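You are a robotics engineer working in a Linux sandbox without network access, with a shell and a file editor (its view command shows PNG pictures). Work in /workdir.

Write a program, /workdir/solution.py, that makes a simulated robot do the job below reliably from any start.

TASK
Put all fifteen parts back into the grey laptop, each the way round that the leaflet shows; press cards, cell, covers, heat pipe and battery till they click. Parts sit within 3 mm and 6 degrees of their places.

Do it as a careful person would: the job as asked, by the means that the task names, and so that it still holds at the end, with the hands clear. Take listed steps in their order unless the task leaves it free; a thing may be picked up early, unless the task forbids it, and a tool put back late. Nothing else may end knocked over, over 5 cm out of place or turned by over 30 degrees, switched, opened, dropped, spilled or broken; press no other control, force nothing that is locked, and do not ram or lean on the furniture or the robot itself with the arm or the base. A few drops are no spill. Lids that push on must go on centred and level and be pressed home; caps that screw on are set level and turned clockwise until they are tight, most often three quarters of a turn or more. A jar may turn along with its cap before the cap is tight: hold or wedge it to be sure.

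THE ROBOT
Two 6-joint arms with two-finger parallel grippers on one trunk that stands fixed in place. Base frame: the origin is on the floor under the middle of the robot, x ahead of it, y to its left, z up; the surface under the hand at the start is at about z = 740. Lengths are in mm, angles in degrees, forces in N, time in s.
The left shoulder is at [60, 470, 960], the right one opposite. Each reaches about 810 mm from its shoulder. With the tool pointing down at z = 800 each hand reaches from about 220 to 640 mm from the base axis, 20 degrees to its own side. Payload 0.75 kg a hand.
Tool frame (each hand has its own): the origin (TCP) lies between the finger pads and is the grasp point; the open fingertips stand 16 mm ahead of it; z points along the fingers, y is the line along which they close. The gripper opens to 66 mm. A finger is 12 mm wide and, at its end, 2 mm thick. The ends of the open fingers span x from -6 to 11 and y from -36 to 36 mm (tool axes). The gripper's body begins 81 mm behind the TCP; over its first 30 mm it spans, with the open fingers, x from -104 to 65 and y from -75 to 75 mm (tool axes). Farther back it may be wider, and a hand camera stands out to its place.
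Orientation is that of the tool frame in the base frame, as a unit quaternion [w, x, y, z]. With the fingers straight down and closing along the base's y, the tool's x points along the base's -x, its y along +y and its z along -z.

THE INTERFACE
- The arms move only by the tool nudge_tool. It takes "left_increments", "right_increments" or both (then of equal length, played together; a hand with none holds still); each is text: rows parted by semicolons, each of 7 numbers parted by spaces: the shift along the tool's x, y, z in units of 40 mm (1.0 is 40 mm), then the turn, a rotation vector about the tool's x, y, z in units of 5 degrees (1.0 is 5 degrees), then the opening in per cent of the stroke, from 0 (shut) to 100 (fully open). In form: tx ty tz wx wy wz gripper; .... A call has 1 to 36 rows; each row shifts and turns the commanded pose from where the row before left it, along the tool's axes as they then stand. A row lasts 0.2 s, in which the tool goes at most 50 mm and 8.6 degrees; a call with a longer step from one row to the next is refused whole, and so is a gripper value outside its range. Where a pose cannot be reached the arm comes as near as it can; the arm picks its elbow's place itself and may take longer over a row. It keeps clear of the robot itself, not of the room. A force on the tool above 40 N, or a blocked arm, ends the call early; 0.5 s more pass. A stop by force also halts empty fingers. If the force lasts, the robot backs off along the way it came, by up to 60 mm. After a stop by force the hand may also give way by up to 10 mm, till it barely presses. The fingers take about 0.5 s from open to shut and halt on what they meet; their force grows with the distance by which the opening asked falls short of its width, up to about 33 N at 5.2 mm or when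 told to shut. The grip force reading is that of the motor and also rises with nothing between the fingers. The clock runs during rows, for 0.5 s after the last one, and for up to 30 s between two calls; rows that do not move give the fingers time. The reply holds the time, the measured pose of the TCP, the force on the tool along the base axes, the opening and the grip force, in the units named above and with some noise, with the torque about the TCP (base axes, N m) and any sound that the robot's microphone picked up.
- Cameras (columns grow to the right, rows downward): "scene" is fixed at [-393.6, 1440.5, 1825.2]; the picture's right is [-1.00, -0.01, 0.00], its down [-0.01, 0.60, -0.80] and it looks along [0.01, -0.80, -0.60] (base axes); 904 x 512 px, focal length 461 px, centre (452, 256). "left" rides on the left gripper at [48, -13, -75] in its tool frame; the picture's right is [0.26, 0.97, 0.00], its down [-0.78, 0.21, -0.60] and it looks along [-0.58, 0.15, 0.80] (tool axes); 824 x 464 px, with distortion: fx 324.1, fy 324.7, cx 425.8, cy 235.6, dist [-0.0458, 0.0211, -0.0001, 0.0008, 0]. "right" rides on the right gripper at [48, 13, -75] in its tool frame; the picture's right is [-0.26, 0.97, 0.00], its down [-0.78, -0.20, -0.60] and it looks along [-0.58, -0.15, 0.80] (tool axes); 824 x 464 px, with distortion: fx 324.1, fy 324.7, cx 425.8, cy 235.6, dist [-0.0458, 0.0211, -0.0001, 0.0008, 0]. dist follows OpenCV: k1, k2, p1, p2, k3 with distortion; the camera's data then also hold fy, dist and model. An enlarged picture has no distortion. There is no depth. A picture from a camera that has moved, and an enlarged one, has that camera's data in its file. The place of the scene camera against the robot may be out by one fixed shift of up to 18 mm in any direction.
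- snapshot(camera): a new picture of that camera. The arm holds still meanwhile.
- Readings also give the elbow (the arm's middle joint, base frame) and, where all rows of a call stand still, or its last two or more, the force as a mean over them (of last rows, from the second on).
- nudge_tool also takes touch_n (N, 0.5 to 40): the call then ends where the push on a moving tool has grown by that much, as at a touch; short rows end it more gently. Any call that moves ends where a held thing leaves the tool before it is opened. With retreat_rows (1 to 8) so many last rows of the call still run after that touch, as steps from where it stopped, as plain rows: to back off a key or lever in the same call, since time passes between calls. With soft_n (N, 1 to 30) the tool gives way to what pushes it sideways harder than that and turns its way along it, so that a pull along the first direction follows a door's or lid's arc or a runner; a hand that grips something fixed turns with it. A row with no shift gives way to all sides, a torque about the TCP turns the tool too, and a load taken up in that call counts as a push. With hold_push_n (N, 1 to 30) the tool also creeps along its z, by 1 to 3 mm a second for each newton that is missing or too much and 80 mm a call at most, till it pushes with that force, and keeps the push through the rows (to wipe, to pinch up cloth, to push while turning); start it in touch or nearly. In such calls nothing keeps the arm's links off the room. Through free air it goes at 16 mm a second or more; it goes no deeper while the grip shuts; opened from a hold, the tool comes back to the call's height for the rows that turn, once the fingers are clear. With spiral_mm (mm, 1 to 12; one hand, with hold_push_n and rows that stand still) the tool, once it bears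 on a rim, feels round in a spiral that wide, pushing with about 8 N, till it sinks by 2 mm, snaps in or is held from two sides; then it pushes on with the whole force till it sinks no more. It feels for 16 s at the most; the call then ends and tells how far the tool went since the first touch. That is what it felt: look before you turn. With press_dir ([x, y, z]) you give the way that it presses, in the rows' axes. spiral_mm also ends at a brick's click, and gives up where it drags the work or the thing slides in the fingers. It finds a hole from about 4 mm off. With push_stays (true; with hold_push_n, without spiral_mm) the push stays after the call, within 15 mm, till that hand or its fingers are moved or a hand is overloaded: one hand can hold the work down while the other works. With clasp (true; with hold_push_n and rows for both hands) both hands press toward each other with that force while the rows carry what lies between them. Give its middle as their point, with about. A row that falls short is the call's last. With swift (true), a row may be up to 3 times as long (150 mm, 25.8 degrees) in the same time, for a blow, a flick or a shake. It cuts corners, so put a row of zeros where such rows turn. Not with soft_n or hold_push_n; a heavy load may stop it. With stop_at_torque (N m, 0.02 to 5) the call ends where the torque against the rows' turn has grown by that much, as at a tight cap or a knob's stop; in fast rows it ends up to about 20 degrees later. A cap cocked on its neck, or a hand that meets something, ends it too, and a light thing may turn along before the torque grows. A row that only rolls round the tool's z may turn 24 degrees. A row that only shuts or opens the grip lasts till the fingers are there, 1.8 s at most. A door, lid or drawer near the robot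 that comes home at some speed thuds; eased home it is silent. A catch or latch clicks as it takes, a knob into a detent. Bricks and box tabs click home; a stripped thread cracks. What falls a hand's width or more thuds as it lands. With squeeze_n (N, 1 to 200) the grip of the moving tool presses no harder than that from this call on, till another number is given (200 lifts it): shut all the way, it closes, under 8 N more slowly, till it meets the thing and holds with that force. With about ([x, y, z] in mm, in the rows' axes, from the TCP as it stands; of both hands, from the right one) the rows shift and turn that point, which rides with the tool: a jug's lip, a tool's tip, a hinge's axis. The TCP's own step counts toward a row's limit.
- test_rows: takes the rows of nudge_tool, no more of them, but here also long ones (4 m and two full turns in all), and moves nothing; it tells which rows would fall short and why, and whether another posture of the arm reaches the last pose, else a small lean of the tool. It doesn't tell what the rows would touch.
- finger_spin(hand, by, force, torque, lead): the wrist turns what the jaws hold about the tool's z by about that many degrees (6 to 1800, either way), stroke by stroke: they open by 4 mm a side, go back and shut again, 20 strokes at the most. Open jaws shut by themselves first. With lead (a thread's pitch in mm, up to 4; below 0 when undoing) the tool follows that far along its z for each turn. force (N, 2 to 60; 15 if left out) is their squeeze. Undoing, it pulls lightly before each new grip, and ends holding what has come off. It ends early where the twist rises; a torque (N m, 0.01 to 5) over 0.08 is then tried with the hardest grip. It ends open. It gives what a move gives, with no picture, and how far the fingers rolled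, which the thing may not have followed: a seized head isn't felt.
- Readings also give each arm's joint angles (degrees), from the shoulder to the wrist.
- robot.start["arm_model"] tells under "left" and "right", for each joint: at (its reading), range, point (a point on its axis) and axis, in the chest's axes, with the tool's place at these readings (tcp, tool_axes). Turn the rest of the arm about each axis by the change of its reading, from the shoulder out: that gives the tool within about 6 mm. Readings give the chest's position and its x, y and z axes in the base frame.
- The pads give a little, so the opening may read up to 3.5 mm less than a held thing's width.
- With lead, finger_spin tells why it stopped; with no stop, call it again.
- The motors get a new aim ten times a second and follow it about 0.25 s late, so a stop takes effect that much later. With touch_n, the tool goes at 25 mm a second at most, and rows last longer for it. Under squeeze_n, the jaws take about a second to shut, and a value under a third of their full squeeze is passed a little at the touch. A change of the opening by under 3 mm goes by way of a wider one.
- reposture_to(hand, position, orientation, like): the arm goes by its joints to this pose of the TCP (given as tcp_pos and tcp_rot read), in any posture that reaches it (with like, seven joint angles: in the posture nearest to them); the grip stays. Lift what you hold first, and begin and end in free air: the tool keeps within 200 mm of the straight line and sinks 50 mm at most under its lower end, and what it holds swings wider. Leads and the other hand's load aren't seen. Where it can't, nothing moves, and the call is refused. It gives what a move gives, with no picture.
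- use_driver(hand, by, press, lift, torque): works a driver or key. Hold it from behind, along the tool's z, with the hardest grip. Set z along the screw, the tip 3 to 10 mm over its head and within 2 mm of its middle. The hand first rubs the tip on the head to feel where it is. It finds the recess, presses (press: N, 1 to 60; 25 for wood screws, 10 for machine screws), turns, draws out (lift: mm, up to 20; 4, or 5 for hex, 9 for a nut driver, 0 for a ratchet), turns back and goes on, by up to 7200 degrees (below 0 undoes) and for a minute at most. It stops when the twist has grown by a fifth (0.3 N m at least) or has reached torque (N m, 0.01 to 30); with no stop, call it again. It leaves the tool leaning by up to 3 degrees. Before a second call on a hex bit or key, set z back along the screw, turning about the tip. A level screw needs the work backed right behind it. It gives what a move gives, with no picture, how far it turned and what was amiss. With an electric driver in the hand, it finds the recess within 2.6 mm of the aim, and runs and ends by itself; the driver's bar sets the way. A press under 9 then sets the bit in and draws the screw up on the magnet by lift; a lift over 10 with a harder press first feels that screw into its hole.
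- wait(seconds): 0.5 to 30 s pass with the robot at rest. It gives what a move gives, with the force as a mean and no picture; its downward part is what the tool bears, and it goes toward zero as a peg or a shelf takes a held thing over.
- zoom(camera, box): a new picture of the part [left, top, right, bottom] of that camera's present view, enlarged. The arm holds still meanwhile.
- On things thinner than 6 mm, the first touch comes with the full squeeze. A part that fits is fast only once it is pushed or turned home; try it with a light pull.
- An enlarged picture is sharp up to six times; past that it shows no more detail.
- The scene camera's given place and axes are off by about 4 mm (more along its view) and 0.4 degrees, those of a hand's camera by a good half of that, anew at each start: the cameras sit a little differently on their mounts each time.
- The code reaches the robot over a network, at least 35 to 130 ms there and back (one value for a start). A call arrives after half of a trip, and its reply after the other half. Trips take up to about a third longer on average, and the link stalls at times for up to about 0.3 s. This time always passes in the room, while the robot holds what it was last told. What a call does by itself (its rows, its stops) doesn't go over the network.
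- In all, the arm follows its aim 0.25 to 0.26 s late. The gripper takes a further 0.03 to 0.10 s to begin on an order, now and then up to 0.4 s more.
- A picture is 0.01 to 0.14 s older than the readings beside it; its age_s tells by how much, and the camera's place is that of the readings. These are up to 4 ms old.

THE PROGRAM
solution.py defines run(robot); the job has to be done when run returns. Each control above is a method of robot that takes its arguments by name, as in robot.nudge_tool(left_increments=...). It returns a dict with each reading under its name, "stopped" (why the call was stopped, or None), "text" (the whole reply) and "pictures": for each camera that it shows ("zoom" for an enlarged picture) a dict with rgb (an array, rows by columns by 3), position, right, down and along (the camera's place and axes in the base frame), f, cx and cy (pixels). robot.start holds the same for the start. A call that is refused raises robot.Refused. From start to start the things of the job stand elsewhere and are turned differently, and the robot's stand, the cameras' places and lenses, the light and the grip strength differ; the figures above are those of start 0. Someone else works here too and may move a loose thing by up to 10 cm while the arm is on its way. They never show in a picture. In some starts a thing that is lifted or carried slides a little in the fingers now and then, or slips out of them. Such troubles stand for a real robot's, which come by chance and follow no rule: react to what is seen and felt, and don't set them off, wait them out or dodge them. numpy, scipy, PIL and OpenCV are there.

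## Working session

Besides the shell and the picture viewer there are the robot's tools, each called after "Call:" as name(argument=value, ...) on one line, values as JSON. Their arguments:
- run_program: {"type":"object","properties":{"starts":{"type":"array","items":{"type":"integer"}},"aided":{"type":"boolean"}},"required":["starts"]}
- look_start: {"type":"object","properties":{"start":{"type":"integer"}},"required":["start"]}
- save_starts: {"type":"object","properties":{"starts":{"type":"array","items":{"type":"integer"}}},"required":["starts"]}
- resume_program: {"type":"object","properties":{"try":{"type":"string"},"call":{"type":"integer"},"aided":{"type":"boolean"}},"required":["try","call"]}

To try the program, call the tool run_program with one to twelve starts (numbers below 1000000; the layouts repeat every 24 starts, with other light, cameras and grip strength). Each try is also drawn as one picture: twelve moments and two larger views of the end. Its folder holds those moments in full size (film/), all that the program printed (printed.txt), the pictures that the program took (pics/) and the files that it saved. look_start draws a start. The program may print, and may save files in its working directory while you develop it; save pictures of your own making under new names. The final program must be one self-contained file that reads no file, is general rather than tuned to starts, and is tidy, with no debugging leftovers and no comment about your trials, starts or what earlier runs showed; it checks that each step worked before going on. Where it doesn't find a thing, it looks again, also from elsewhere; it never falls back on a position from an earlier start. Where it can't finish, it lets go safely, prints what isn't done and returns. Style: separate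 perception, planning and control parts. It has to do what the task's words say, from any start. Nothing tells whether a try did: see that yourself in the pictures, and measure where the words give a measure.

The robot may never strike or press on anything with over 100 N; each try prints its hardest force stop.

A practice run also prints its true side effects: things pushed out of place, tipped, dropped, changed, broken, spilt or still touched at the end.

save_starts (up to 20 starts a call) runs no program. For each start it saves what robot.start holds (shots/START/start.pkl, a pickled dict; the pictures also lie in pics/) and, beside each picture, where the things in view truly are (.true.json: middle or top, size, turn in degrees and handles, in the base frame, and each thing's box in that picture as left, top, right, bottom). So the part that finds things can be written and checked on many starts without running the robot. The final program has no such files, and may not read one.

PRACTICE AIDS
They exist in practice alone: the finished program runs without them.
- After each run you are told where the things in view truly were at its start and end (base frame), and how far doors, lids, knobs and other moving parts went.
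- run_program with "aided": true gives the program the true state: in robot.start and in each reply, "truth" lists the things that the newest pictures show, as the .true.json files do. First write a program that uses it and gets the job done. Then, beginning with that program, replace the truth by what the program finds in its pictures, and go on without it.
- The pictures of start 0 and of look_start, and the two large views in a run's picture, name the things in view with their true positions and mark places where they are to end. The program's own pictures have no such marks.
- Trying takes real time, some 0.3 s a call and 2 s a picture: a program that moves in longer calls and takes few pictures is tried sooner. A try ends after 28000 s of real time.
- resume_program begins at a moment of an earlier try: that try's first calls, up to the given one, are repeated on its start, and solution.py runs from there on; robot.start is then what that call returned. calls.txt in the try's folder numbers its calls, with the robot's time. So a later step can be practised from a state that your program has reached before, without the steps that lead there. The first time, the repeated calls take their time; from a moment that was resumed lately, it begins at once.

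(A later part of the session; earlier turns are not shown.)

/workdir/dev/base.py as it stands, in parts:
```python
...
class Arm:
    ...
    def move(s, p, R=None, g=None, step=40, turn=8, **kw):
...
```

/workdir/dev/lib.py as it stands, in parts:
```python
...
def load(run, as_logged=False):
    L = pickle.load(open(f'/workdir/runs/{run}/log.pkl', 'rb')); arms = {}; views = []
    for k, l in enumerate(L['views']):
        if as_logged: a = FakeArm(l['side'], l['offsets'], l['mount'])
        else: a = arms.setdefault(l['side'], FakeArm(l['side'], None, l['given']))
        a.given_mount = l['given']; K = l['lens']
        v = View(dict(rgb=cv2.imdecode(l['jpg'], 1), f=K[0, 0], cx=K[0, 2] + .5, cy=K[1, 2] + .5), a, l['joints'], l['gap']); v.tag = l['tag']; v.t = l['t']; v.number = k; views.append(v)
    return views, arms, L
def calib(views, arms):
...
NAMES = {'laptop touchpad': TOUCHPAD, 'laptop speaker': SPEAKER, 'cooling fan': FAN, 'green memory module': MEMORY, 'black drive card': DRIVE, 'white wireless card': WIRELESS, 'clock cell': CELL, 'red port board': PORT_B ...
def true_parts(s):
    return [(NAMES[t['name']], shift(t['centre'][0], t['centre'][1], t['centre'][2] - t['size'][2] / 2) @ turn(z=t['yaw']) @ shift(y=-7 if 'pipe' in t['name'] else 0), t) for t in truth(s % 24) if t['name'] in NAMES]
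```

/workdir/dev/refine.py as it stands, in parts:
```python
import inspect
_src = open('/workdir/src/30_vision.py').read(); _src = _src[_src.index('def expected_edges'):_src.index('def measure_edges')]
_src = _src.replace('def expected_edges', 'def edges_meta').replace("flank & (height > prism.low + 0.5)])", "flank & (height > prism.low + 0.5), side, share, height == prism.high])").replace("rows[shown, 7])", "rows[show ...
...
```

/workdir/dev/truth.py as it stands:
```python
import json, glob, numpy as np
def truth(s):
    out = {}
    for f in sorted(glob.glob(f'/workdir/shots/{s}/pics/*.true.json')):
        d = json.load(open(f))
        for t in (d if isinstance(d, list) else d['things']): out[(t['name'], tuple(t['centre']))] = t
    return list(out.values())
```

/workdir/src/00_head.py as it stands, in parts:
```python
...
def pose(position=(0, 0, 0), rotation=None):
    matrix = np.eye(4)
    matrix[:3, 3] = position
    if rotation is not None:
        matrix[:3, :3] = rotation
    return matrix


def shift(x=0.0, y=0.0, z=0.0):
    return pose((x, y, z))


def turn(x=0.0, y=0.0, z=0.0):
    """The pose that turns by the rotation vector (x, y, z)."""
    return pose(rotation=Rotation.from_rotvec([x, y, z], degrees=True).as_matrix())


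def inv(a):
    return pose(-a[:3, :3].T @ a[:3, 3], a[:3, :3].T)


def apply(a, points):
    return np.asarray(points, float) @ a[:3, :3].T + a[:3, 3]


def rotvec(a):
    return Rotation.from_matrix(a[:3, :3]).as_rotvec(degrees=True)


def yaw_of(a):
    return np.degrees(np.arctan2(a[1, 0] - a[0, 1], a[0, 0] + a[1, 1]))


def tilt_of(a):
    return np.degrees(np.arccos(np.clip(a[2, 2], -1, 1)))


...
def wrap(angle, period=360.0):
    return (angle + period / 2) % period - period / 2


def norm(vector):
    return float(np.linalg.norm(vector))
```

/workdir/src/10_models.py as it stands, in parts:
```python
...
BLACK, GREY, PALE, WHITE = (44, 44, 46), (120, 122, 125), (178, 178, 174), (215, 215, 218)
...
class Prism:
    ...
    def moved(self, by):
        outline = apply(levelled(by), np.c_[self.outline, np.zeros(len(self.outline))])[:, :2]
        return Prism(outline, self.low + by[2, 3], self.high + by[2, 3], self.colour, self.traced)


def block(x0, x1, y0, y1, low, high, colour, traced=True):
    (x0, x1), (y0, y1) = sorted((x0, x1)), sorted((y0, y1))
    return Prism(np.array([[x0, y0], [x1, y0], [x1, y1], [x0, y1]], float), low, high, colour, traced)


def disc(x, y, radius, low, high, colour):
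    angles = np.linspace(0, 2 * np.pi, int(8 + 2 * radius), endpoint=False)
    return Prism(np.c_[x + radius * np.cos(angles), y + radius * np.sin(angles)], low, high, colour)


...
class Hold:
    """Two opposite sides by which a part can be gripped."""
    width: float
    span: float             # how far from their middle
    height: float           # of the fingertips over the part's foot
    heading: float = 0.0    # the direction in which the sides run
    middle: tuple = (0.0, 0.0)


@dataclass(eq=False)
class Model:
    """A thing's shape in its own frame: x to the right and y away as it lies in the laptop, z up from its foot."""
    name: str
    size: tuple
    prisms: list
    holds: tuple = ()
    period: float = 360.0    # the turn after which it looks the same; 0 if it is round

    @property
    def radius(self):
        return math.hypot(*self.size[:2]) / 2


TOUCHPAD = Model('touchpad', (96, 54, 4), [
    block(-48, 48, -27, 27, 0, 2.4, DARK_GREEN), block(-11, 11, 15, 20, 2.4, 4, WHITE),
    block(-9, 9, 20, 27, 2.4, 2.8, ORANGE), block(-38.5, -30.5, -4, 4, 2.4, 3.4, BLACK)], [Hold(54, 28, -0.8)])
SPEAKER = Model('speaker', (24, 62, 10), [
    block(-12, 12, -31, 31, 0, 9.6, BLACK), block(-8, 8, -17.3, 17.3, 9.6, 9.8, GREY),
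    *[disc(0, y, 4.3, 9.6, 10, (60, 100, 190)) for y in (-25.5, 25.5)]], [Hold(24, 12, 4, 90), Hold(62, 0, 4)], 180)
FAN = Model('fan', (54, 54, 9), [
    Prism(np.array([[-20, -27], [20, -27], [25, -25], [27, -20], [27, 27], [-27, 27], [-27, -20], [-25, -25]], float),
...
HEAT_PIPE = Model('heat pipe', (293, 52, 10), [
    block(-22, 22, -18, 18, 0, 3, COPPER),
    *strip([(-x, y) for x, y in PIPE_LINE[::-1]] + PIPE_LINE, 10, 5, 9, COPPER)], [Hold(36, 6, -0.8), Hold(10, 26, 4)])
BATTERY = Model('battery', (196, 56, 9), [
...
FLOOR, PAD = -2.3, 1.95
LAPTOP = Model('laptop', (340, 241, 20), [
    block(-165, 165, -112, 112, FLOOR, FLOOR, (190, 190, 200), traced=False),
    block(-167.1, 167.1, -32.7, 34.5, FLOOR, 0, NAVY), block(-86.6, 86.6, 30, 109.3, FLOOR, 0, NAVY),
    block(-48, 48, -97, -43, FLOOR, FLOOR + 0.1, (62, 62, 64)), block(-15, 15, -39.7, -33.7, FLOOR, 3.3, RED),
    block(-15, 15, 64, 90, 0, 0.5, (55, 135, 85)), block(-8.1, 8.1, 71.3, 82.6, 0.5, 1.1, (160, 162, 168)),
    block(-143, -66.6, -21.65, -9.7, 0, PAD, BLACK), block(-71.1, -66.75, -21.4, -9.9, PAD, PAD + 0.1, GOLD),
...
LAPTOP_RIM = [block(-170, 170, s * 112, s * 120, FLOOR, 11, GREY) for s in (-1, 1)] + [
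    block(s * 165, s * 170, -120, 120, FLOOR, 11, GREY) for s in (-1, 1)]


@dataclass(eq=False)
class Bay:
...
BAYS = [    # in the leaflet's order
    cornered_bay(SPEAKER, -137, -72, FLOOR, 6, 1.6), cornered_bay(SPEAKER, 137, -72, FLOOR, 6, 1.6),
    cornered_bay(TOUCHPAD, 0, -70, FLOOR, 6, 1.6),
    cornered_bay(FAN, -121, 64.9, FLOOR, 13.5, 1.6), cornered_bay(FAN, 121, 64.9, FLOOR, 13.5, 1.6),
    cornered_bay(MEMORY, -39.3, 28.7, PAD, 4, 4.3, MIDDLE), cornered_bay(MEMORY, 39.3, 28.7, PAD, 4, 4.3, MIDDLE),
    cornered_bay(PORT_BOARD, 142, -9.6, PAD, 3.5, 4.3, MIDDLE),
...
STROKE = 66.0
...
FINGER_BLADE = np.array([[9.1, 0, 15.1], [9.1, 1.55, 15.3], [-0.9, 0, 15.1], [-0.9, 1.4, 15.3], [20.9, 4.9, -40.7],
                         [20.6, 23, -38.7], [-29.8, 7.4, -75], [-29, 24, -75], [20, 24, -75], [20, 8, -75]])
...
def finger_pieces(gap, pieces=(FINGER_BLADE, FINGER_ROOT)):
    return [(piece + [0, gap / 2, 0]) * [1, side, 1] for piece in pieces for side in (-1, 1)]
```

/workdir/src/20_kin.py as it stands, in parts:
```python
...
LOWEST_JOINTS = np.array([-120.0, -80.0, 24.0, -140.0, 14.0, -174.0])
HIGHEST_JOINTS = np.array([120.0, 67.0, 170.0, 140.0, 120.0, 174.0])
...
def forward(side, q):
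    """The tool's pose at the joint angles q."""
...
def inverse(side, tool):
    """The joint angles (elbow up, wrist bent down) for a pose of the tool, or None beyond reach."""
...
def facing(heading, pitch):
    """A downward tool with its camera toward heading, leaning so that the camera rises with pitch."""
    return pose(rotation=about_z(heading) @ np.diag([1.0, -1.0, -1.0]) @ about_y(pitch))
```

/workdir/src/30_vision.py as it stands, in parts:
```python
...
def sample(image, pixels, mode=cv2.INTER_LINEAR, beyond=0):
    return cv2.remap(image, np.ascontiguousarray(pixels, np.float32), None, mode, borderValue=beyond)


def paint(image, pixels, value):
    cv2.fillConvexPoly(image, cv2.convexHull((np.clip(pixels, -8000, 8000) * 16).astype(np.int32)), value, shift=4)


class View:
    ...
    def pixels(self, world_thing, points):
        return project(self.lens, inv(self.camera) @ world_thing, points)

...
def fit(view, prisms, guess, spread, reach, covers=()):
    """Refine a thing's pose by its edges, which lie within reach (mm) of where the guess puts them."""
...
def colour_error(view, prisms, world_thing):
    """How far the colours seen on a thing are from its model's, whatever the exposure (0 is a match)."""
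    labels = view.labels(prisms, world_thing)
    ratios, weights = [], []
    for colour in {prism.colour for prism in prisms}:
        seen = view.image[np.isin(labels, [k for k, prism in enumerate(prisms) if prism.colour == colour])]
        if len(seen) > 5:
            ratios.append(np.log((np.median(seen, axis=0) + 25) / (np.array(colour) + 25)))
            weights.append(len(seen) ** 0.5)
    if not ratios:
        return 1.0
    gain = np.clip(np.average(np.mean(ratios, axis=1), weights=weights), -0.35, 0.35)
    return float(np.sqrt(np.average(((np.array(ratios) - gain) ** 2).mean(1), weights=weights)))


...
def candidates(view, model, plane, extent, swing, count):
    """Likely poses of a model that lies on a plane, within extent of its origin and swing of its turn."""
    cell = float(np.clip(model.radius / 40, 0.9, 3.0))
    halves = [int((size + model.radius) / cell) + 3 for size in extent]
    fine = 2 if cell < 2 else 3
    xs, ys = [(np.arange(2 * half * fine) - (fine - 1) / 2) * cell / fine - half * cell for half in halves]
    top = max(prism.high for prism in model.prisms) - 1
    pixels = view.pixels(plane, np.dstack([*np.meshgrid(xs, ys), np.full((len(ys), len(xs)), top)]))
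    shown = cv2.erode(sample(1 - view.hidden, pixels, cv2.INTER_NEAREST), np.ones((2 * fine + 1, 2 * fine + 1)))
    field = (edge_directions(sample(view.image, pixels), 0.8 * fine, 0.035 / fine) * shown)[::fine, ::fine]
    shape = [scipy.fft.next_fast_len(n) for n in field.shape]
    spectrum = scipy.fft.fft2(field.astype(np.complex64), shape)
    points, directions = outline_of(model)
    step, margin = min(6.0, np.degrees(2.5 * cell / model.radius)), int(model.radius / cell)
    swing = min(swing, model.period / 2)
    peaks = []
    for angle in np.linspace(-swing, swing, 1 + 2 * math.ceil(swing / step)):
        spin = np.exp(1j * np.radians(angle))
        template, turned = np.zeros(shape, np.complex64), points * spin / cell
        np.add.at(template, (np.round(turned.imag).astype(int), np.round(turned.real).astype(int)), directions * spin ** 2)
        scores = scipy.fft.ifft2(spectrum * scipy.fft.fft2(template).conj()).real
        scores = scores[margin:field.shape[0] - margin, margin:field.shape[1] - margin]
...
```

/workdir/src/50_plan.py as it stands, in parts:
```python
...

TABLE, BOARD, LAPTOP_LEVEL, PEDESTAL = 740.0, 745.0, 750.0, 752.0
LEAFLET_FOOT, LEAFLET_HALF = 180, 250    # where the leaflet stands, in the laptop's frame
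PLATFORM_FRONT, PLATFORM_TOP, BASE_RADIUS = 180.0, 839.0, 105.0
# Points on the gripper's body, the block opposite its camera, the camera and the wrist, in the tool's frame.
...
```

```bash
cd /workdir; cat > src/40_scene.py <<'E'

# ---------------------------------------------------------------- perception: the scene

TABLE, BOARD, LAPTOP_LEVEL, PEDESTAL = 740.0, 745.0, 750.0, 752.0
WORKPLACE = (590, 330)    # how far to the side of the laptop, and before or behind it, a part of it may lie
LEAFLET_HALF, LEAFLET_RISE, LEAFLET_LEAN = 213.0, 257.0, 153.0


@dataclass(eq=False)
class Part:
    model: Model
    pose: np.ndarray


def merit(view, model, sighting):
    """How well a sighting matches the model: a true one comes to 0.5 or more."""
    if sighting.length < 0.9 * sum(model.size[:2]) or tilt_of(sighting.pose) > 40:
        return 0.0
    return sighting.support - colour_error(view, model.prisms, sighting.pose)


def search(view, model, plane, extent, swing, count):
    """The parts of one kind in a picture, best first, as (merit, sighting)."""
    found = []
    for guess in candidates(view, model, plane, extent, swing, count):
        first = fit(view, model.prisms, guess, (5, 5, 4, 3, 3, 5), 3)
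        turns = [180] if swing > 90 and model.period == 360 and first.support > 0.5 else []
        turns += [90, 270] if turns and model.size[0] == model.size[1] else []
        others = [fit(view, model.prisms, first.pose @ turn(z=angle), (3, 3, 3, 3, 3, 3), 2) for angle in turns]
        found.append(max(((merit(view, model, s), s) for s in [first] + others), key=lambda pair: pair[0]))
    return sorted(found, key=lambda pair: -pair[0])


def overlap(a, b):
    """Whether the middle of either part lies within the other."""
    return any((np.abs(apply(inv(one.pose), other.pose[:3, 3])[:2]) < np.array(one.model.size[:2]) / 2).all()
               for one, other in ((a, b), (b, a)))


def find_laptop(view, around, prisms=LAPTOP.prisms, extent=(200, 200), swing=25, covers=()):
    model = Model('laptop', LAPTOP.size, prisms)
    guesses = candidates(view, model, around, extent, swing, 3) or [around]
    return max((fit(view, prisms, guess, (20, 20, 20, 5, 5, 5), 10, covers) for guess in guesses),
               key=lambda sighting: sighting.support)


def find_leaflet(views, world_laptop):
    """The pose of the middle of the leaflet's lower edge: a pale sheet that leans back behind the laptop."""
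    across, up = np.linspace(-LEAFLET_HALF, LEAFLET_HALF, 20), np.linspace(20, 120, 8)
    slope = np.array([0, LEAFLET_LEAN, LEAFLET_RISE]) / math.hypot(LEAFLET_LEAN, LEAFLET_RISE)
    inside = [[x, 0, 0] + 8 * slope for x in across]
    outside = [[x, -12, 0] for x in across]
    for way, height in itertools.product((-1, 1), up):
        inside.append([way * (LEAFLET_HALF - 8), 0, 0] + height * slope)
        outside.append([way * (LEAFLET_HALF + 12), 0, 0] + height * slope)
    feet = np.array([[x, y, TABLE - LAPTOP_LEVEL] for x in range(-160, 161, 5) for y in range(150, 281, 5)])
    scores = np.zeros(len(feet))
    for view in views:
        pale = np.where(view.hidden, np.nan, (view.image.min(2) + 5) / (view.image.max(2) + 5)).astype(np.float32)
        a, b = (sample(pale, view.pixels(world_laptop, feet[:, None] + points), beyond=(np.nan,)) for points in (inside, outside))
        scores += np.nansum(a - b, axis=1)
    return world_laptop @ shift(*feet[cv2.blur(scores.reshape(65, -1), (3, 3)).argmax()])


class Scene:
    """What is known of the laptop, the parts in it and the parts that are still loose."""

    def __init__(self, laptop):
        self.laptop, self.leaflet = laptop, laptop @ shift(0, 175, TABLE - LAPTOP_LEVEL)
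        self.loose, self.seated = [], {}    # seated: for each filled bay, the part's pose in the laptop's frame

    def laptop_prisms(self, without=None):
        return LAPTOP.prisms + [prism.moved(lying) for bay, lying in self.seated.items() if bay is not without
                                for prism in bay.model.prisms]

    def missing(self, model):
        """How many parts of a kind are neither seated nor known to lie somewhere."""
        return (sum(bay.model is model and bay not in self.seated for bay in BAYS)
                - sum(part.model is model for part in self.loose))

    def in_laptop(self, position):
        return (np.abs(apply(inv(self.laptop), position)[:2]) < np.array(LAPTOP.size[:2]) / 2).all()

    def track_laptop(self, view, covers=(), without=None):
        """Measure the laptop anew in a picture; tells whether it was found there."""
        prisms = self.laptop_prisms(without)
        covers = list(covers) + [(part.model, part.pose) for part in self.loose if self.in_laptop(part.pose[:3, 3])]
        best = fit(view, prisms, self.laptop, (4, 4, 3, 0.7, 0.7, 1), 5, covers)
        for by in ((5, 0), (-5, 0), (0, 5), (0, -5)):
            if best.support < 0.75:
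                other = fit(view, prisms, self.laptop @ shift(*by), (4, 4, 3, 0.7, 0.7, 1), 5, covers)
                best = max(best, other, key=lambda sighting: sighting.support)
        self.support = best.support, best.length
        if best.support > 0.55:
            self.laptop = best.pose
        return best.support > 0.55

    def discover(self, views, models):
        """Add the missing parts of these kinds that the pictures show."""
        found = []
        for view, model in itertools.product(views, models):
            eye, ahead = view.camera[:3, 3], view.camera[:3, :3] @ np.linalg.inv(view.lens) @ [412, 230, 1]
            middle = eye + ahead * (BOARD - eye[2]) / ahead[2]
            plane = shift(*middle[:2], BOARD + 2) @ turn(z=np.degrees(np.arctan2(view.camera[1, 0], view.camera[0, 0])))
            reach = norm(middle - eye) / view.lens[0, 0] * np.array([412, 260])
            for value, sighting in search(view, model, plane, reach, 180, 2 + 2 * self.missing(model)):
                place = np.abs(apply(inv(self.laptop), sighting.pose[:3, 3])[:2])
                if value > 0.5 and (place < WORKPLACE).all():
                    found.append((value * sighting.length ** 0.25, Part(model, sighting.pose)))
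        taken = [Part(bay.model, self.laptop @ lying) for bay, lying in self.seated.items()]
        for _, part in sorted(found, key=lambda pair: -pair[0]):
            if (self.missing(part.model) > 0 and not any(overlap(part, other) for other in self.loose)
                    and not any(overlap(part, other) and other.model is part.model for other in taken)):
                self.loose.append(part)
        return found
E
python - <<'E'
s=open('/workdir/src/30_vision.py').read()
s=s.replace("""    for colour in {prism.colour for prism in prisms}:""","""    for colour in {prism.colour for prism in prisms if np.ptp(prism.outline, axis=0).max() > 3}:""")
open('/workdir/src/30_vision.py','w').write(s)
s=open('/workdir/src/50_plan.py').read()
s=s.replace("TABLE, BOARD, LAPTOP_LEVEL, PEDESTAL = 740.0, 745.0, 750.0, 752.0\nLEAFLET_FOOT, LEAFLET_HALF = 180, 250    # where the leaflet stands, in the laptop's frame\n","")
open('/workdir/src/50_plan.py','w').write(s)
E
cat > /tmp/det.py <<'E'
exec(open('/workdir/dev/lib.py').read())
s=int(sys.argv[1])
views,arms,L=load(f'009_start{s}')
lap,miss,S=calib(views,arms)
P=true_parts(s); sc=Scene(lap); t0=time.time()
V=[v for v in views if v.tag in('sweep','first')]
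print('leaflet',(inv(lap)@find_leaflet(views,lap))[:3,3],time.time()-t0)
F=sc.discover(V,list(NAMES.values())); print(time.time()-t0)
def near(p):
    c=[(norm(T[:2,3]-p.pose[:2,3]),wrap(yaw_of(T)-yaw_of(p.pose),m.period or 1)) for m,T,t in P if m is p.model]; return np.array(min(c))
for val,p in F:
    if near(p)[0]>15 or abs(near(p)[1])>8: print('FALSE',p.model.name,round(val,2),p.pose[:3,3],near(p), p in sc.loose)
for p in sc.loose: print(p.model.name,near(p),round(tilt_of(p.pose)),[round(v,2) for v,q in F if q is p])
print(len(sc.loose))
E
python /tmp/det.py 0 & python /tmp/det.py 4 > /tmp/o4; wait; cat /tmp/o4
```

```text
leaflet [ 25. 175. -10.] 0.7141671180725098
134.81252670288086
FALSE clock cell 2.07 [ 366.93 -244.41  745.24] [626.47  -0.38] False
FALSE clock cell 1.97 [ 371.11 -349.5   744.77] [727.62  -0.46] False
FALSE clock cell 1.74 [ 542.44 -294.51  744.62] [655.67  -0.03] False
FALSE clock cell 1.68 [ 373.82 -348.19  747.56] [725.76  -0.14] False
FALSE shield 4.25 [ 264.07 -285.37  746.98] [21.73 -0.06] False
FALSE shield 4.19 [ 271.8  -241.22  747.12] [23.09 -0.01] False
FALSE clock cell 1.87 [ 374.35 -341.36  745.81] [718.97   0.24] False
FALSE clock cell 1.52 [ 374.15 -364.51  746.77] [741.64   0.36] False
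FALSE shield 2.5 [ 177.76 -392.09  739.83] [156.69 -10.52] False
FALSE wireless card 1.99 [522.02 301.46 749.29] [  7.39 179.73] False
FALSE wireless card 2.41 [520.94 301.02 755.1 ] [   7.87 -179.78] False
FALSE clock cell 1.59 [237.75 317.48 744.94] [293.49  -0.18] False
FALSE clock cell 1.9 [454.72 462.25 746.59] [124.98  -0.23] False
FALSE wireless card 2.16 [523.56 304.9  749.65] [   9.54 -178.8 ] False
FALSE clock cell 1.5 [681.37 -55.17 748.77] [443.53   0.21] False
FALSE clock cell 1.5 [689.97  91.1  747.5 ] [314.77  -0.12] False
shield [ 3.91 -0.07] 0 [np.float64(5.26)]
speaker [3.55 0.24] 3 [np.float64(4.03)]
heat spreader [6.48 0.2 ] 3 [np.float64(3.96)]
memory module [ 5.88 -0.05] 2 [np.float64(3.91)]
memory module [ 4.29 -0.11] 2 [np.float64(3.88)]
fan [ 4.9  -0.01] 2 [np.float64(3.87)]
fan [ 4.3  -0.32] 0 [np.float64(3.65)]
battery [ 2.22 -0.01] 4 [np.float64(3.65)]
speaker [10.28 -0.29] 8 [np.float64(3.53)]
touchpad [7.48 0.32] 1 [np.float64(3.29)]
drive card [ 5.98 -0.25] 7 [np.float64(3.18)]
port board [4.2  0.72] 8 [np.float64(3.16)]
wireless card [6.2  0.04] 1 [np.float64(2.81)]
clock cell [ 6.11 -0.45] 3 [np.float64(2.69)]
14
leaflet [-85. 230. -10.] 0.7218143939971924
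136.8277232646942
FALSE clock cell 2.27 [ 744.02 -338.54  745.13] [715.43  -0.49] False
FALSE clock cell 1.95 [ 581.83 -285.46  745.2 ] [658.5  -0.5] False
FALSE shield 3.12 [ 496.87 -360.84  746.15] [59.62 -0.14] False
FALSE clock cell 1.85 [ 590.78 -388.08  746.76] [760.01   0.38] False
FALSE shield 4.19 [ 482.33 -394.92  748.31] [23.07 -0.29] False
FALSE shield 4.17 [ 465.63 -429.49  748.61] [16.66 -0.29] False
FALSE shield 4.08 [ 466.95 -430.06  748.23] [17.09 -0.36] False
FALSE shield 3.51 [ 455.89 -453.17  748.48] [41.96 -0.37] False
FALSE wireless card 1.98 [650.34 312.13 746.57] [   7.87 -179.89] False
FALSE clock cell 2.12 [407.49 332.18 745.11] [240.51   0.33] False
FALSE clock cell 1.93 [408.66 304.75 744.86] [245.18   0.48] False
FALSE clock cell 1.7 [650.95 311.12 748.08] [59.18  0.3 ] False
FALSE speaker 2.24 [576.95 453.19 734.72] [168.2  -44.66] False
FALSE speaker 2.03 [573.09 454.61 751.95] [172.12 -44.96] False
FALSE clock cell 1.8 [569.33 471.58 749.44] [126.67   0.46] False
FALSE battery 3.08 [416.48 394.28 769.37] [19.79 -0.09] False
FALSE wireless card 2.43 [654.38 315.76 748.79] [  13.05 -179.49] False
FALSE clock cell 2.56 [517.04 294.53 743.36] [148.56  -0.29] False
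FALSE clock cell 2.36 [656.57 317.19 746.48] [54.06 -0.16] False
shield [ 6.03 -0.28] 1 [np.float64(5.28)]
battery [5.82 0.04] 3 [np.float64(4.6)]
heat spreader [ 4.27 -0.06] 4 [np.float64(4.52)]
speaker [8.61 0.06] 1 [np.float64(4.04)]
touchpad [5.31 0.25] 4 [np.float64(3.99)]
memory module [5.5  0.04] 4 [np.float64(3.95)]
memory module [6.88 0.41] 5 [np.float64(3.92)]
fan [4.25 0.43] 1 [np.float64(3.83)]
speaker [5.59 0.9 ] 1 [np.float64(3.73)]
drive card [ 4.78 -0.51] 7 [np.float64(3.53)]
fan [ 8.3  -0.02] 1 [np.float64(3.34)]
heat pipe [3.07 0.85] 4 [np.float64(3.23)]
port board [12.03  0.94] 6 [np.float64(2.96)]
wireless card [3.23 0.56] 4 [np.float64(2.62)]
clock cell [ 3.88 -0.36] 3 [np.float64(2.33)]
15
```

```bash
cd /workdir; python - <<'E'
s=open('/workdir/src/30_vision.py').read()
s=s.replace("cell = float(np.clip(model.radius / 40, 0.9, 3.0))","cell = float(np.clip(max(model.radius / 30, max(extent) / 250), 0.9, 3.0))")
s=s.replace("step, margin = min(6.0, np.degrees(2.5 * cell / model.radius)), int(model.radius / cell)","step, margin = np.degrees(2.2 * cell / model.radius), int(model.radius / cell)")
open('/workdir/src/30_vision.py','w').write(s)
s=open('/workdir/src/40_scene.py').read()
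s=s.replace('''    found = []
    for guess in candidates(view, model, plane, extent, swing, count):
        first = fit(view, model.prisms, guess, (5, 5, 4, 3, 3, 5), 3)
        turns = [180] if swing > 90 and model.period == 360 and first.support > 0.5 else []
        turns += [90, 270] if turns and model.size[0] == model.size[1] else []
        others = [fit(view, model.prisms, first.pose @ turn(z=angle), (3, 3, 3, 3, 3, 3), 2) for angle in turns]
''','''    found, twin = [], 360 if model is HEAT_PIPE else 90 if model.size[0] == model.size[1] else 180
    for guess in candidates(view, model, plane, extent, min(swing, twin / 2), count):
        first = fit(view, model.prisms, guess, (5, 5, 4, 3, 3, 5), 3)
        turns = np.arange(twin, model.period, twin) if swing > twin / 2 and first.support > 0.35 else []
        others = [fit(view, model.prisms, guess @ turn(z=angle), (5, 5, 4, 3, 3, 5), 3) for angle in turns]
''').replace("value > 0.5 and","value > 0.58 and").replace("2 + 2 * self.missing(model)","1 + 2 * self.missing(model)")
open('/workdir/src/40_scene.py','w').write(s)
E
python /tmp/det.py 2 & python /tmp/det.py 13 > /tmp/o4; wait; cat /tmp/o4
```

```text
leaflet [-95. 215. -10.] 0.8607726097106934
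49.17249512672424
FALSE clock cell 2.06 [ 670.5  -325.6   744.92] [596.55   0.06] False
FALSE shield 3.92 [ 390.62 -470.07  749.92] [19.27  0.14] False
FALSE shield 3.87 [ 369.54 -516.7   749.78] [32.74  0.21] False
FALSE clock cell 2.73 [433.27 239.49 745.32] [170.96   0.36] False
FALSE clock cell 2.74 [432.28 237.83 745.84] [172.21  -0.24] False
FALSE clock cell 1.75 [362.25 371.36 745.54] [261.48   0.09] False
FALSE clock cell 1.75 [360.82 371.08 745.01] [262.68  -0.32] False
FALSE clock cell 1.74 [354.92 345.78 746.46] [259.34  -0.05] False
shield [8.23 0.18] 0 [np.float64(5.17)]
fan [9.62 0.55] 6 [np.float64(3.98)]
battery [1.32 0.34] 2 [np.float64(3.97)]
speaker [7.43 0.77] 0 [np.float64(3.95)]
memory module [9.02 1.28] 2 [np.float64(3.93)]
memory module [7.83 0.91] 2 [np.float64(3.91)]
speaker [8.62 0.54] 6 [np.float64(3.89)]
touchpad [3.67 1.11] 0 [np.float64(3.85)]
drive card [12.9   0.55] 1 [np.float64(3.71)]
heat pipe [3.65 1.24] 6 [np.float64(3.7)]
heat spreader [3.6  0.88] 5 [np.float64(3.68)]
fan [2.59 0.74] 1 [np.float64(3.36)]
port board [7.89 1.65] 6 [np.float64(3.28)]
wireless card [5.6 1. ] 5 [np.float64(2.57)]
clock cell [6.98 0.07] 4 [np.float64(2.12)]
15
leaflet [-45. 220. -10.] 0.7413356304168701
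49.65946626663208
FALSE clock cell 1.97 [ 671.04 -213.24  743.89] [652.23   0.4 ] False
FALSE clock cell 1.77 [ 687.7  -213.71  745.84] [654.74  -0.11] False
FALSE clock cell 1.77 [ 669.33 -312.73  747.19] [751.03  -0.15] False
FALSE shield 3.81 [ 446.08 -185.11  744.4 ] [32.08 -0.84] False
FALSE clock cell 1.76 [ 509.72 -263.31  747.38] [704.     0.24] False
FALSE clock cell 2.74 [449.42 415.5  745.33] [150.85   0.5 ] False
FALSE clock cell 2.03 [452.21 414.38 746.89] [148.23  -0.48] False
FALSE clock cell 2.33 [452.22 412.28 745.34] [148.53   0.02] False
FALSE clock cell 1.88 [333.44 504.71 744.64] [274.55   0.11] False
FALSE clock cell 1.97 [603.47 383.37 746.16] [51.82  0.04] False
shield [ 6.78 -0.82] 0 [np.float64(5.2)]
heat spreader [ 4.7  -0.46] 1 [np.float64(4.3)]
touchpad [ 4.74 -0.46] 1 [np.float64(4.11)]
memory module [ 7.32 -0.14] 3 [np.float64(3.97)]
memory module [ 8.03 -0.17] 5 [np.float64(3.93)]
speaker [ 8.49 -0.5 ] 3 [np.float64(3.86)]
fan [ 3.82 -0.77] 4 [np.float64(3.78)]
battery [ 7.54 -1.52] 2 [np.float64(3.65)]
drive card [ 3.92 -0.46] 5 [np.float64(3.61)]
speaker [ 6.08 -1.16] 4 [np.float64(3.46)]
heat pipe [ 6.08 -2.39] 10 [np.float64(3.28)]
port board [11.21  0.09] 3 [np.float64(3.0)]
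fan [7.83 1.36] 10 [np.float64(2.79)]
wireless card [ 6.24 -0.55] 5 [np.float64(2.67)]
clock cell [ 5.91 -0.38] 2 [np.float64(2.46)]
15
```

```bash
cd /workdir; cat > src/50_plan.py <<'E'

# ---------------------------------------------------------------- planning: postures and paths

PLATFORM_FRONT, PLATFORM_TOP, BASE_RADIUS = 175.0, 833.0, 100.0
# Points on the gripper's body, the block opposite its camera, the camera and the wrist, in the tool's frame.
GRIPPER = np.array([[x, y, z] for xs, ys, zs in (
    ((-35, -2, 30), np.linspace(-75, 75, 11), (-81, -111)), ((-104, -85, -60), (-24, -8, 8, 24), (-81, -125)),
    ((50, 70), np.linspace(-38, 38, 6), (-72, -125)), ((-45, 45), (-45, 45), (-200,)))
    for x in xs for y in ys for z in zs], float)
FINGER_SKIN = np.array([[x, y, 15.2 - back] for back in (0, 2, 5, 10, 20, 35) for y in (0, 1.5 + 0.38 * back)
                        for x in np.linspace(-0.9 - 0.32 * back, 9.1 + 0.21 * back, 5)])
FINGERTIP = FINGER_BLADE[[2, 0]]    # the two corners of a tip, the second on the camera's side
CARRYING_ROOM = 16.0
FOLD = np.array([0, -0.5, 1, 0, -0.5, 0])    # the change of the joints that draws the hand in


def posture(side, tool):
    """The joint angles for a pose of the tool, or None where the arm cannot take it."""
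    q = inverse(side, tool)
    return None if q is None or (q < LOWEST_JOINTS).any() or (q > HIGHEST_JOINTS).any() else q


def pose_error(tool, goal, point):
    """The shift of a point of the tool and the turn, in the base's axes, that take the tool to the goal."""
    return np.r_[apply(goal, point) - apply(tool, point), rotvec(goal @ inv(tool))]


def jacobian(side, q, point):
    return np.array([pose_error(forward(side, q), forward(side, q + 0.01 * axis), point) for axis in np.eye(6)]).T / 0.01


def nearest_posture(side, tool, near, point):
    """The posture for a pose of the tool; at the arm's limits the tool leans so that the point still gets there."""
    q = posture(side, tool)
    if q is not None and abs(q[5] - near[5]) < 120:
        return q
    return least_squares(lambda q: pose_error(forward(side, q), tool, point) * [1, 1, 1, 0.2, 0.2, 0.6],
                         np.clip(near, LOWEST_JOINTS, HIGHEST_JOINTS), bounds=(LOWEST_JOINTS, HIGHEST_JOINTS)).x


def bearing(side, point):
    """The direction from an arm's shoulder to a point."""
    return math.degrees(math.atan2(point[1] - SHOULDER[side][1], point[0] - SHOULDER[side][0]))


def viewpoint(side, mount, target, distance, heading):
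    """A posture that shows target in the part of the picture above the fingers, from as steeply as it can."""
    upright = facing(heading, 16.0) @ shift(*-apply(mount, distance * np.array([0, -0.33, 0.94])))
    outward = bearing(side, target)
    for lean in (0, -10, 10, -20, 20, -30, -40):
        tool = shift(*target) @ turn(z=outward) @ turn(y=lean) @ turn(z=-outward) @ upright
        q, body = posture(side, tool), apply(tool, GRIPPER)
        if q is not None and np.linalg.norm(body[:, :2] - SHOULDER[side][:2], axis=1).min() > BASE_RADIUS + 10:
            return q
    return None


def spaced(side, start, end, step):
    """Joint angles from start (left out) to end, so close that the tool goes step mm at most between them."""
    for count in itertools.count(1):
        path = np.linspace(start, end, count + 1)
        tools = [forward(side, q) for q in path]
        moves = (inv(a) @ b for a, b in zip(tools, tools[1:]))
        if all(norm(move[:3, 3]) <= step and norm(rotvec(move)) <= step * 0.18 for move in moves):
            return list(path[1:])


def raised(side, q, height):
    """The posture with the hand so much higher, by the shoulder alone."""
    reach = norm(forward(side, q)[:2, 3] - SHOULDER[side][:2])
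    return q - np.eye(6)[1] * np.degrees(height / reach)


class Relief:
    """The heights of everything that the hands could meet, on a millimetre grid."""
    CORNER, CELLS = np.array([0, -850]), np.array([1100, 1700])

    def __init__(self, scene, without=None):
        self.heights = np.full(self.CELLS[::-1], TABLE - 10, np.float32)
        fixtures = scene.laptop_prisms() + LAPTOP_RIM + NEIGHBOURS + [post for bay in BAYS for post in bay.guides]
        shapes = [apply(scene.level, prism.corners()) for prism in fixtures]
        shapes += [apply(part.pose, prism.corners()) for part in scene.loose if part is not without
                   for prism in part.model.prisms]
        shapes += [apply(scene.leaflet, block(-LEAFLET_HALF - 6, LEAFLET_HALF + 6, share * LEAFLET_LEAN - 6, 200,
                                              0, (share + 0.03) * LEAFLET_RISE, WHITE).corners())
                   for share in np.arange(0, 1, 0.03)]
        for corners in sorted(shapes, key=lambda corners: corners[:, 2].max()):
            paint(self.heights, corners[:, :2] - self.CORNER, float(corners[:, 2].max()))
        self.near = cv2.dilate(self.heights, np.ones((3, 3)))
        self.around = np.maximum(cv2.dilate(self.heights, np.ones((17, 17))), PEDESTAL)
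        self.around[:, :int(PLATFORM_FRONT + 4 - self.CORNER[0])] = PLATFORM_TOP
        for x, y, z in SHOULDER.values():
            paint(self.around, disc(x, y, BASE_RADIUS, 0, 0, GREY).outline - self.CORNER, z + 100)

    def under(self, heights, points):
        columns, rows = np.clip(np.round(points[:, :2]).astype(int) - self.CORNER, 0, self.CELLS - 1).T
        return heights[rows, columns]

    def room(self, heights, points):
        return float((points[:, 2] - self.under(heights, points)).min())

    def crowding(self, tool, opening):
        """What it costs to bring the hand to a pose; infinite where it would hit something."""
        fingers = self.room(self.near, apply(tool, np.vstack(finger_pieces(opening, [FINGER_SKIN]))))
        body = self.room(self.around, apply(tool, GRIPPER))
        return math.inf if fingers < -1.5 or body < 3 else max(0, 0.8 - fingers) + max(0, 9 - body) / 3


def route(side, start, end, relief, load, step):
    """A low path between two postures that keeps the hand and its load (points in the tool's frame) clear."""
    points, plain = np.vstack([GRIPPER, load]), np.array([start] + spaced(side, start, end, step))
    arch = np.sin(np.linspace(0, np.pi, len(plain))).clip(0) ** 0.6
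    options = []
    for fold in (0, 12, 25, 45, -15):
        path = np.clip(plain + fold * arch[:, None] * FOLD, LOWEST_JOINTS, HIGHEST_JOINTS)
        lifts = np.zeros(len(path))
        for k, q in enumerate(path):
            while lifts[k] < 400 and relief.room(
                    relief.around, apply(forward(side, raised(side, q, lifts[k])), points)) < CARRYING_ROOM:
                lifts[k] += 4 + lifts[k] / 10
        lifts = np.max([np.r_[lifts[1:], 0], lifts, np.r_[0, lifts[:-1]]], axis=0)
        lifts = np.minimum(np.maximum.accumulate(lifts), np.maximum.accumulate(lifts[::-1])[::-1])
        options.append((lifts.max() + abs(fold), [raised(side, q, lift) for q, lift in zip(path, lifts)]))
        if lifts.max() < 25:
            break
    return min(options, key=lambda option: option[0])[1] + [end]
E
cat > src/55_grasp.py <<'E'

# ---------------------------------------------------------------- planning: grasps

PITCHES = (-33, -27, -21, -14, -7, 0, 7, 14, 21, 27, 32, 35, 37.5)
JAW_MARGIN = 4.5
TIPPINGS = (0, 5, 10, 15, 20, 25, 30)
STOPOVER_COST = 5.0
# Places in the laptop where a part may be set down, to be taken by the other hand or another grasp.
STOPOVERS = [(s * x, y) for s in (-1, 1) for x, y in (
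    (79, -69), (71, -69), (22, -74), (137, -72), (121, 65), (125, 20), (56, 80), (50, 29))] + [(0, -70), (0, 29)]


@dataclass(eq=False)
class Grasp:
    part_tool: np.ndarray
    hold: Hold
    cost: float


@dataclass
class Pick:
    cost: float
    side: str = None
    grasp: Grasp = None
    spin: float = 0.0    # the turn about the part's z that the grasp is taken with


@dataclass
class Put:
    cost: float
    lying: np.ndarray = None      # the part's pose in the laptop's frame
    standing: np.ndarray = None   # and its pose as it is let go, which may be tipped on an edge
    final: bool = False


def touching(heading, pitch):
    """The tool with the lowest part of its fingertips on the origin."""
    lean = facing(heading, pitch)
    corners = apply(lean, FINGERTIP)
    share = np.clip(0.5 - pitch / 70, 0, 1)
    x, y, _ = (1 - share) * corners[0] + share * corners[1]
    return shift(-x, -y, -corners[:, 2].min()) @ lean


@functools.cache
def grasps_of(model):
    return [Grasp(shift(*hold.middle, hold.height) @ turn(z=hold.heading) @ shift(x=offset) @ touching(flip, pitch), hold,
                  hold.cost + ((pitch - 16) / 22) ** 2 + 3 * abs(offset) / model.radius)
            for hold in model.holds for flip in (0, 180) for pitch in PITCHES
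            for offset in np.unique(np.linspace(-hold.span, hold.span, 5))]


def jaws_for(hold, skew=0.0):
    """The opening with which to come down round a part."""
    return min(hold.width / math.cos(math.radians(skew)) + 2 * JAW_MARGIN + abs(skew) / 3, STROKE)


def strain(side, tool):
    """What a pose of the tool costs the arm, counting the poses just above it; infinite if it cannot take them."""
    q = posture(side, tool)
    if q is None or posture(side, shift(z=25) @ tool) is None:
        return math.inf
    return float(np.maximum(0, 1 - np.minimum(q - LOWEST_JOINTS, HIGHEST_JOINTS - q) / 12).sum())


def tipped(model, lying, angle):
    """A part's pose in the laptop when it stands on its near edge, tipped toward the robot."""
    way = math.copysign(1, lying[1, 1])
    edge = shift(y=-way * model.prisms[0].outline[:, 1].max())
    return lying @ edge @ turn(x=way * angle) @ inv(edge)


class Errand:
    """The planner for bringing one part to its bay, directly or by way of a stopover."""

    def __init__(self, scene, part, bay):
        self.laptop, self.part, self.model, self.bay = scene.level, part, part.model, bay
        self.relief = Relief(scene, without=part)
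        self.shunned = []    # picks that have failed

    def reach_cost(self, side, tool, opening):
        cost = strain(side, tool)
        return cost if cost == math.inf else cost + self.relief.crowding(tool, opening)

    def final_put(self, side, part_tool, width):
        seats = [self.bay.seat @ turn(z=spin) for spin in ((0, 180) if self.model.period < 360 else (0,))]
        best = Put(math.inf)
        for angle, seat in itertools.product(TIPPINGS, seats):
            if angle / 2 < best.cost:
                standing = tipped(self.model, seat, angle)
                cost = angle / 2 + self.reach_cost(side, self.laptop @ standing @ part_tool, width + 3)
                best = min(best, Put(cost, seat, standing, True), key=lambda put: put.cost)
        return best

    def resting(self, x, y, yaw):
        """The pose in which the part would lie steadily at a place in the laptop, or None."""
        half = np.array(self.model.size[:2]) / 2
        foot = np.array(list(itertools.product(*[np.linspace(-h, h, int(h)) for h in half], [0])))
        place = self.laptop @ shift(x, y) @ turn(z=yaw)
        heights = self.relief.under(self.relief.heights, apply(place, foot))
        border = self.relief.under(self.relief.near, apply(place, foot * np.r_[1 + 2 / half, 1]))
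        bearing_points = foot[heights > heights.max() - 0.5, :2].astype(np.float32)
        if border.max() > heights.max() + 0.5 or cv2.pointPolygonTest(cv2.convexHull(bearing_points), (0, 0), True) < 7:
            return None
        return shift(x, y, heights.max() - LAPTOP_LEVEL) @ turn(z=yaw)

    @functools.cached_property
    def stopovers(self):
        """Where the part could be set down, with the cost of going on from there; cheapest first."""
        finishes = [(grasp.cost + self.final_put(side, grasp.part_tool, grasp.hold.width).cost, side, grasp)
                    for side in SHOULDER for grasp in grasps_of(self.model)]
        finishes = sorted((finish for finish in finishes if finish[0] < math.inf), key=lambda finish: finish[0])[:8]
        puts = []
        for (x, y), yaw in itertools.product(STOPOVERS if finishes else [], range(0, 360, 15)):
            if (lying := self.resting(x, y, yaw)) is not None:
                onward = min(cost + self.reach_cost(side, self.laptop @ lying @ grasp.part_tool, jaws_for(grasp.hold))
                             for cost, side, grasp in finishes)
                puts.append(Put(STOPOVER_COST + onward, lying, lying))
        return sorted(puts, key=lambda put: put.cost)

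    def best_put(self, side, part_tool, width, limit=math.inf):
        """Where a hand should bring the part that it holds so."""
        best = self.final_put(side, part_tool, width)
        for stopover in self.stopovers if min(best.cost, limit) > STOPOVER_COST else []:
            if stopover.cost >= min(best.cost, limit):
                break
            cost = stopover.cost + self.reach_cost(side, self.laptop @ stopover.lying @ part_tool, width + 3)
            best = min(best, Put(cost, stopover.lying, stopover.lying), key=lambda put: put.cost)
        return best

    def best_pick(self):
        """The hand and grasp with which to take the part; askew if it can't be reached square."""
        spins = np.arange(0, 360, 30) if self.model.period == 0 else (0,)
        picks = []
        for side, grasp, spin in itertools.product(SHOULDER, grasps_of(self.model), spins):
            skews = (0,) if self.model.period == 0 or grasp.hold.width > 55 else (0, -12, 12) + (-24, 24) * (grasp.hold.width < 45)
            for skew in skews:
                cost = grasp.cost + abs(skew) / 5 + 2 * self.shunned.count((side, grasp)) + self.reach_cost(
                    side, self.part.pose @ turn(z=spin + skew) @ grasp.part_tool, jaws_for(grasp.hold, skew))
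                picks.append(Pick(cost, side, grasp, spin + skew))
        best = Pick(math.inf)
        for pick in sorted(picks, key=lambda pick: pick.cost):
            if pick.cost >= best.cost:
                break
            pick.cost += self.best_put(pick.side, pick.grasp.part_tool, pick.grasp.hold.width, best.cost - pick.cost).cost
            best = min(best, pick, key=lambda pick: pick.cost)
        return best
E
python - <<'E'
s=open('/workdir/src/10_models.py').read()
s=s.replace("    middle: tuple = (0.0, 0.0)\n","    middle: tuple = (0.0, 0.0)\n    cost: float = 0.0\n")
s=s.replace("Hold(62, 0, 4)]","Hold(62, 0, 4, cost=4)]").replace("Hold(10, 26, 4)]","Hold(10, 26, 4, cost=1)]")
s=s.replace("    block(s * 165, s * 170, -120, 120, FLOOR, 11, GREY) for s in (-1, 1)]\n","""    block(s * 165, s * 170, -120, 120, FLOOR, 11, GREY) for s in (-1, 1)]
# The room to leave for the pen cup and the calendar that stand behind the laptop.
NEIGHBOURS = [block(-440, -315, 300, 420, 0, 150, GREY), block(325, 480, 262, 420, 0, 160, GREY)]
""")
open('/workdir/src/10_models.py','w').write(s)
s=open('/workdir/src/40_scene.py').read()
s=s.replace('''    def laptop_prisms(''','''    @property
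    def level(self):
        """The laptop's pose on the level table; the measured one carries the errors of the arm that saw it."""
        return shift(*self.laptop[:2, 3], LAPTOP_LEVEL) @ turn(z=yaw_of(self.laptop))

    def settled(self, measured):
        """A part's measured pose as it counts for planning."""
        if self.in_laptop(measured[:3, 3]):
            return self.level @ inv(self.laptop) @ measured
        return shift(*measured[:2, 3], np.clip(measured[2, 3] + 2, TABLE, PEDESTAL)) @ turn(z=yaw_of(measured))

    def laptop_prisms(''').replace("Part(model, sighting.pose)))","Part(model, self.settled(sighting.pose))))")
open('/workdir/src/40_scene.py','w').write(s)
E
cat > /tmp/pl.py <<'E'
exec(open('/workdir/dev/lib.py').read())
laps=pickle.load(open('dev/laps.pkl','rb'))
LEAF={0:(30,178),16:(81,229),4:(-90,232),18:(-15,187),2:(-95,215),13:(-45,220)}
def pitch_of(g): return np.degrees(np.arcsin(g.part_tool[2,0]))
for s in map(int,sys.argv[1:]):
    L=shift(round((laps[s][0,3]-497)/50)*50+497,round((laps[s][1,3]-30)/50)*50+30,750)@turn(z=-90)
    sc=Scene(L); sc.leaflet=L@shift(*LEAF.get(s,(40,235)),-10); sc.loose=[Part(m,T) for m,T,t in true_parts(s)]; line=[]; t0=time.time()
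    for b in BAYS:
        ps=[p for p in sc.loose if p.model is b.model]
        if not ps: line.append(b.model.name[:4]+' ?'); continue
        side=np.sign(-b.seat[0,3]); p=max(ps,key=lambda p:side*p.pose[1,3]); nm=b.model.name.split()[-1][:4] if 'heat' in b.model.name else b.model.name[:4]; w=nm+' '
        for leg in range(3):
            E=Errand(sc,p,b); k=E.best_pick()
            if k.side is None: w=w.upper()+'XX'; break
            put=E.best_put(k.side,k.grasp.part_tool,k.grasp.hold.width)
            w+=f'{k.side[0]}{pitch_of(k.grasp):.0f}'+(f'w{k.grasp.hold.width}' if k.grasp.hold is not p.model.holds[0] else '')+(f's{k.spin}' if k.spin and p.model.period else '')+(f'/T{tilt_of(put.standing):.0f}' if tilt_of(put.standing)>1 else '')
            if put.final: break
            w+='>%.0f,%.0f,%.0f>'%(*put.lying[:2,3],yaw_of(put.lying)); p.pose=L@put.lying
        line.append(w); sc.loose.remove(p); sc.seated[b]=b.seat
    print(s,L[:2,3].astype(int),' | '.join(w for w in line if len(w)>8),'%.0fs'%(time.time()-t0),flush=True)
E
python /tmp/pl.py 0 1 2 3 4 5 6 7 8 9 10 11 & python /tmp/pl.py 12 13 14 15 16 17 18 19 20 21 22 23 > /tmp/o4; wait; cat /tmp/o4
```

```text
0 [447  30] spea r27w62 | fan l27w54>-121,65,75>l14 | fan r14w54 5s
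1 [497 -20] fan l32w54 | wire l32/T5 | pipe r32w10/T5 7s
2 [547 -70] fan l38/T15 | fan r27w54 | memo r32/T5 | wire l27w30>-137,-72,30>r32w30 | cloc l14>-137,-72,105>r35 | pipe r21w10/T15 | batt l32/T5 9s
3 [497 -20] spea r27w62 | fan l35w54 | fan r21w54>121,65,-105>r21 | wire l32/T5 | pipe r32w10/T5 6s
4 [597  30] spea l32s-24 | fan l32w54 | fan r32/T25 | memo r35/T30 | port r32w44>137,-72,0>r27 | wire l32/T25 | cloc l27/T10 | shie r21>137,-72,60>l35/T15 8s
5 [547 -20] spea l35s12 | fan l27w54 | fan r21w54 | memo r38/T15 | port r21s-12 | wire l21w30>-71,-69,-30>r32 | cloc l32/T5 | pipe r38w10/T20 8s
6 [447  80] memo r14>137,-72,90>l21 5s
7 [447 130] memo r14>137,-72,90>l14 | shie l-21 5s
8 [497 -20] fan l27w54 | fan r14w54 | wire l32/T5 | pipe r32w10/T5 6s
9 [497 -20] spea l27s-12 | fan l27w54 | fan r14w54 | wire l32/T5 | pipe r32w10/T5 7s
10 [497  30] spea l32w62 | fan l14w54 | fan r-14w54 | memo r35>0,29,105>l32 | pipe l27w10/T5 6s
11 [447  30] fan r14w54 | pipe r32w10 5s
12 [497  80] fan l27w54s-12 | fan r27/T5 | memo r14>137,-72,90>l32 | memo r35/T5 | port r21s-12 | shie r14>137,-72,45>l27 8s
13 [547 130] spea l21s12 | fan l14w54 | memo r14>137,-72,90>l27 | memo r21>137,-72,90>l27 | port r35s-24 | pipe l27w10/T5 7s
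14 [547 -20] fan l27/T10 | fan r27w54 | memo r38/T15 | cloc l32/T5 | pipe r38w10/T20 7s
15 [497  80] spea l21s-12 | fan l14w54 | fan r32w54 | memo r14>137,-72,90>l32 | memo r35/T5 | shie r14>137,-72,15>l27 7s
16 [447  30] fan l32w54>-121,65,75>l14 | pipe r32w10 5s
17 [497 -70] fan l35w54 | wire l14w30>-137,-72,15>r27w30 7s
18 [447  80] memo r14>137,-72,90>l21 5s
19 [497  30] spea l35s12 | fan r21w54 | memo r35>0,29,105>l32 | pipe l27w10/T5 6s
20 [447  30] fan r14w54 4s
21 [497  80] memo r14>137,-72,90>l32 | memo r35/T5 | shie r14>137,-72,15>l27 7s
22 [447 -20] pipe r27s12 5s
23 [547  30] spea l38w62 | fan l14w54 | memo r38/T10 | wire l35/T5 | shie r14>137,-72,45>l32 | pipe l27w10/T20 8s
```

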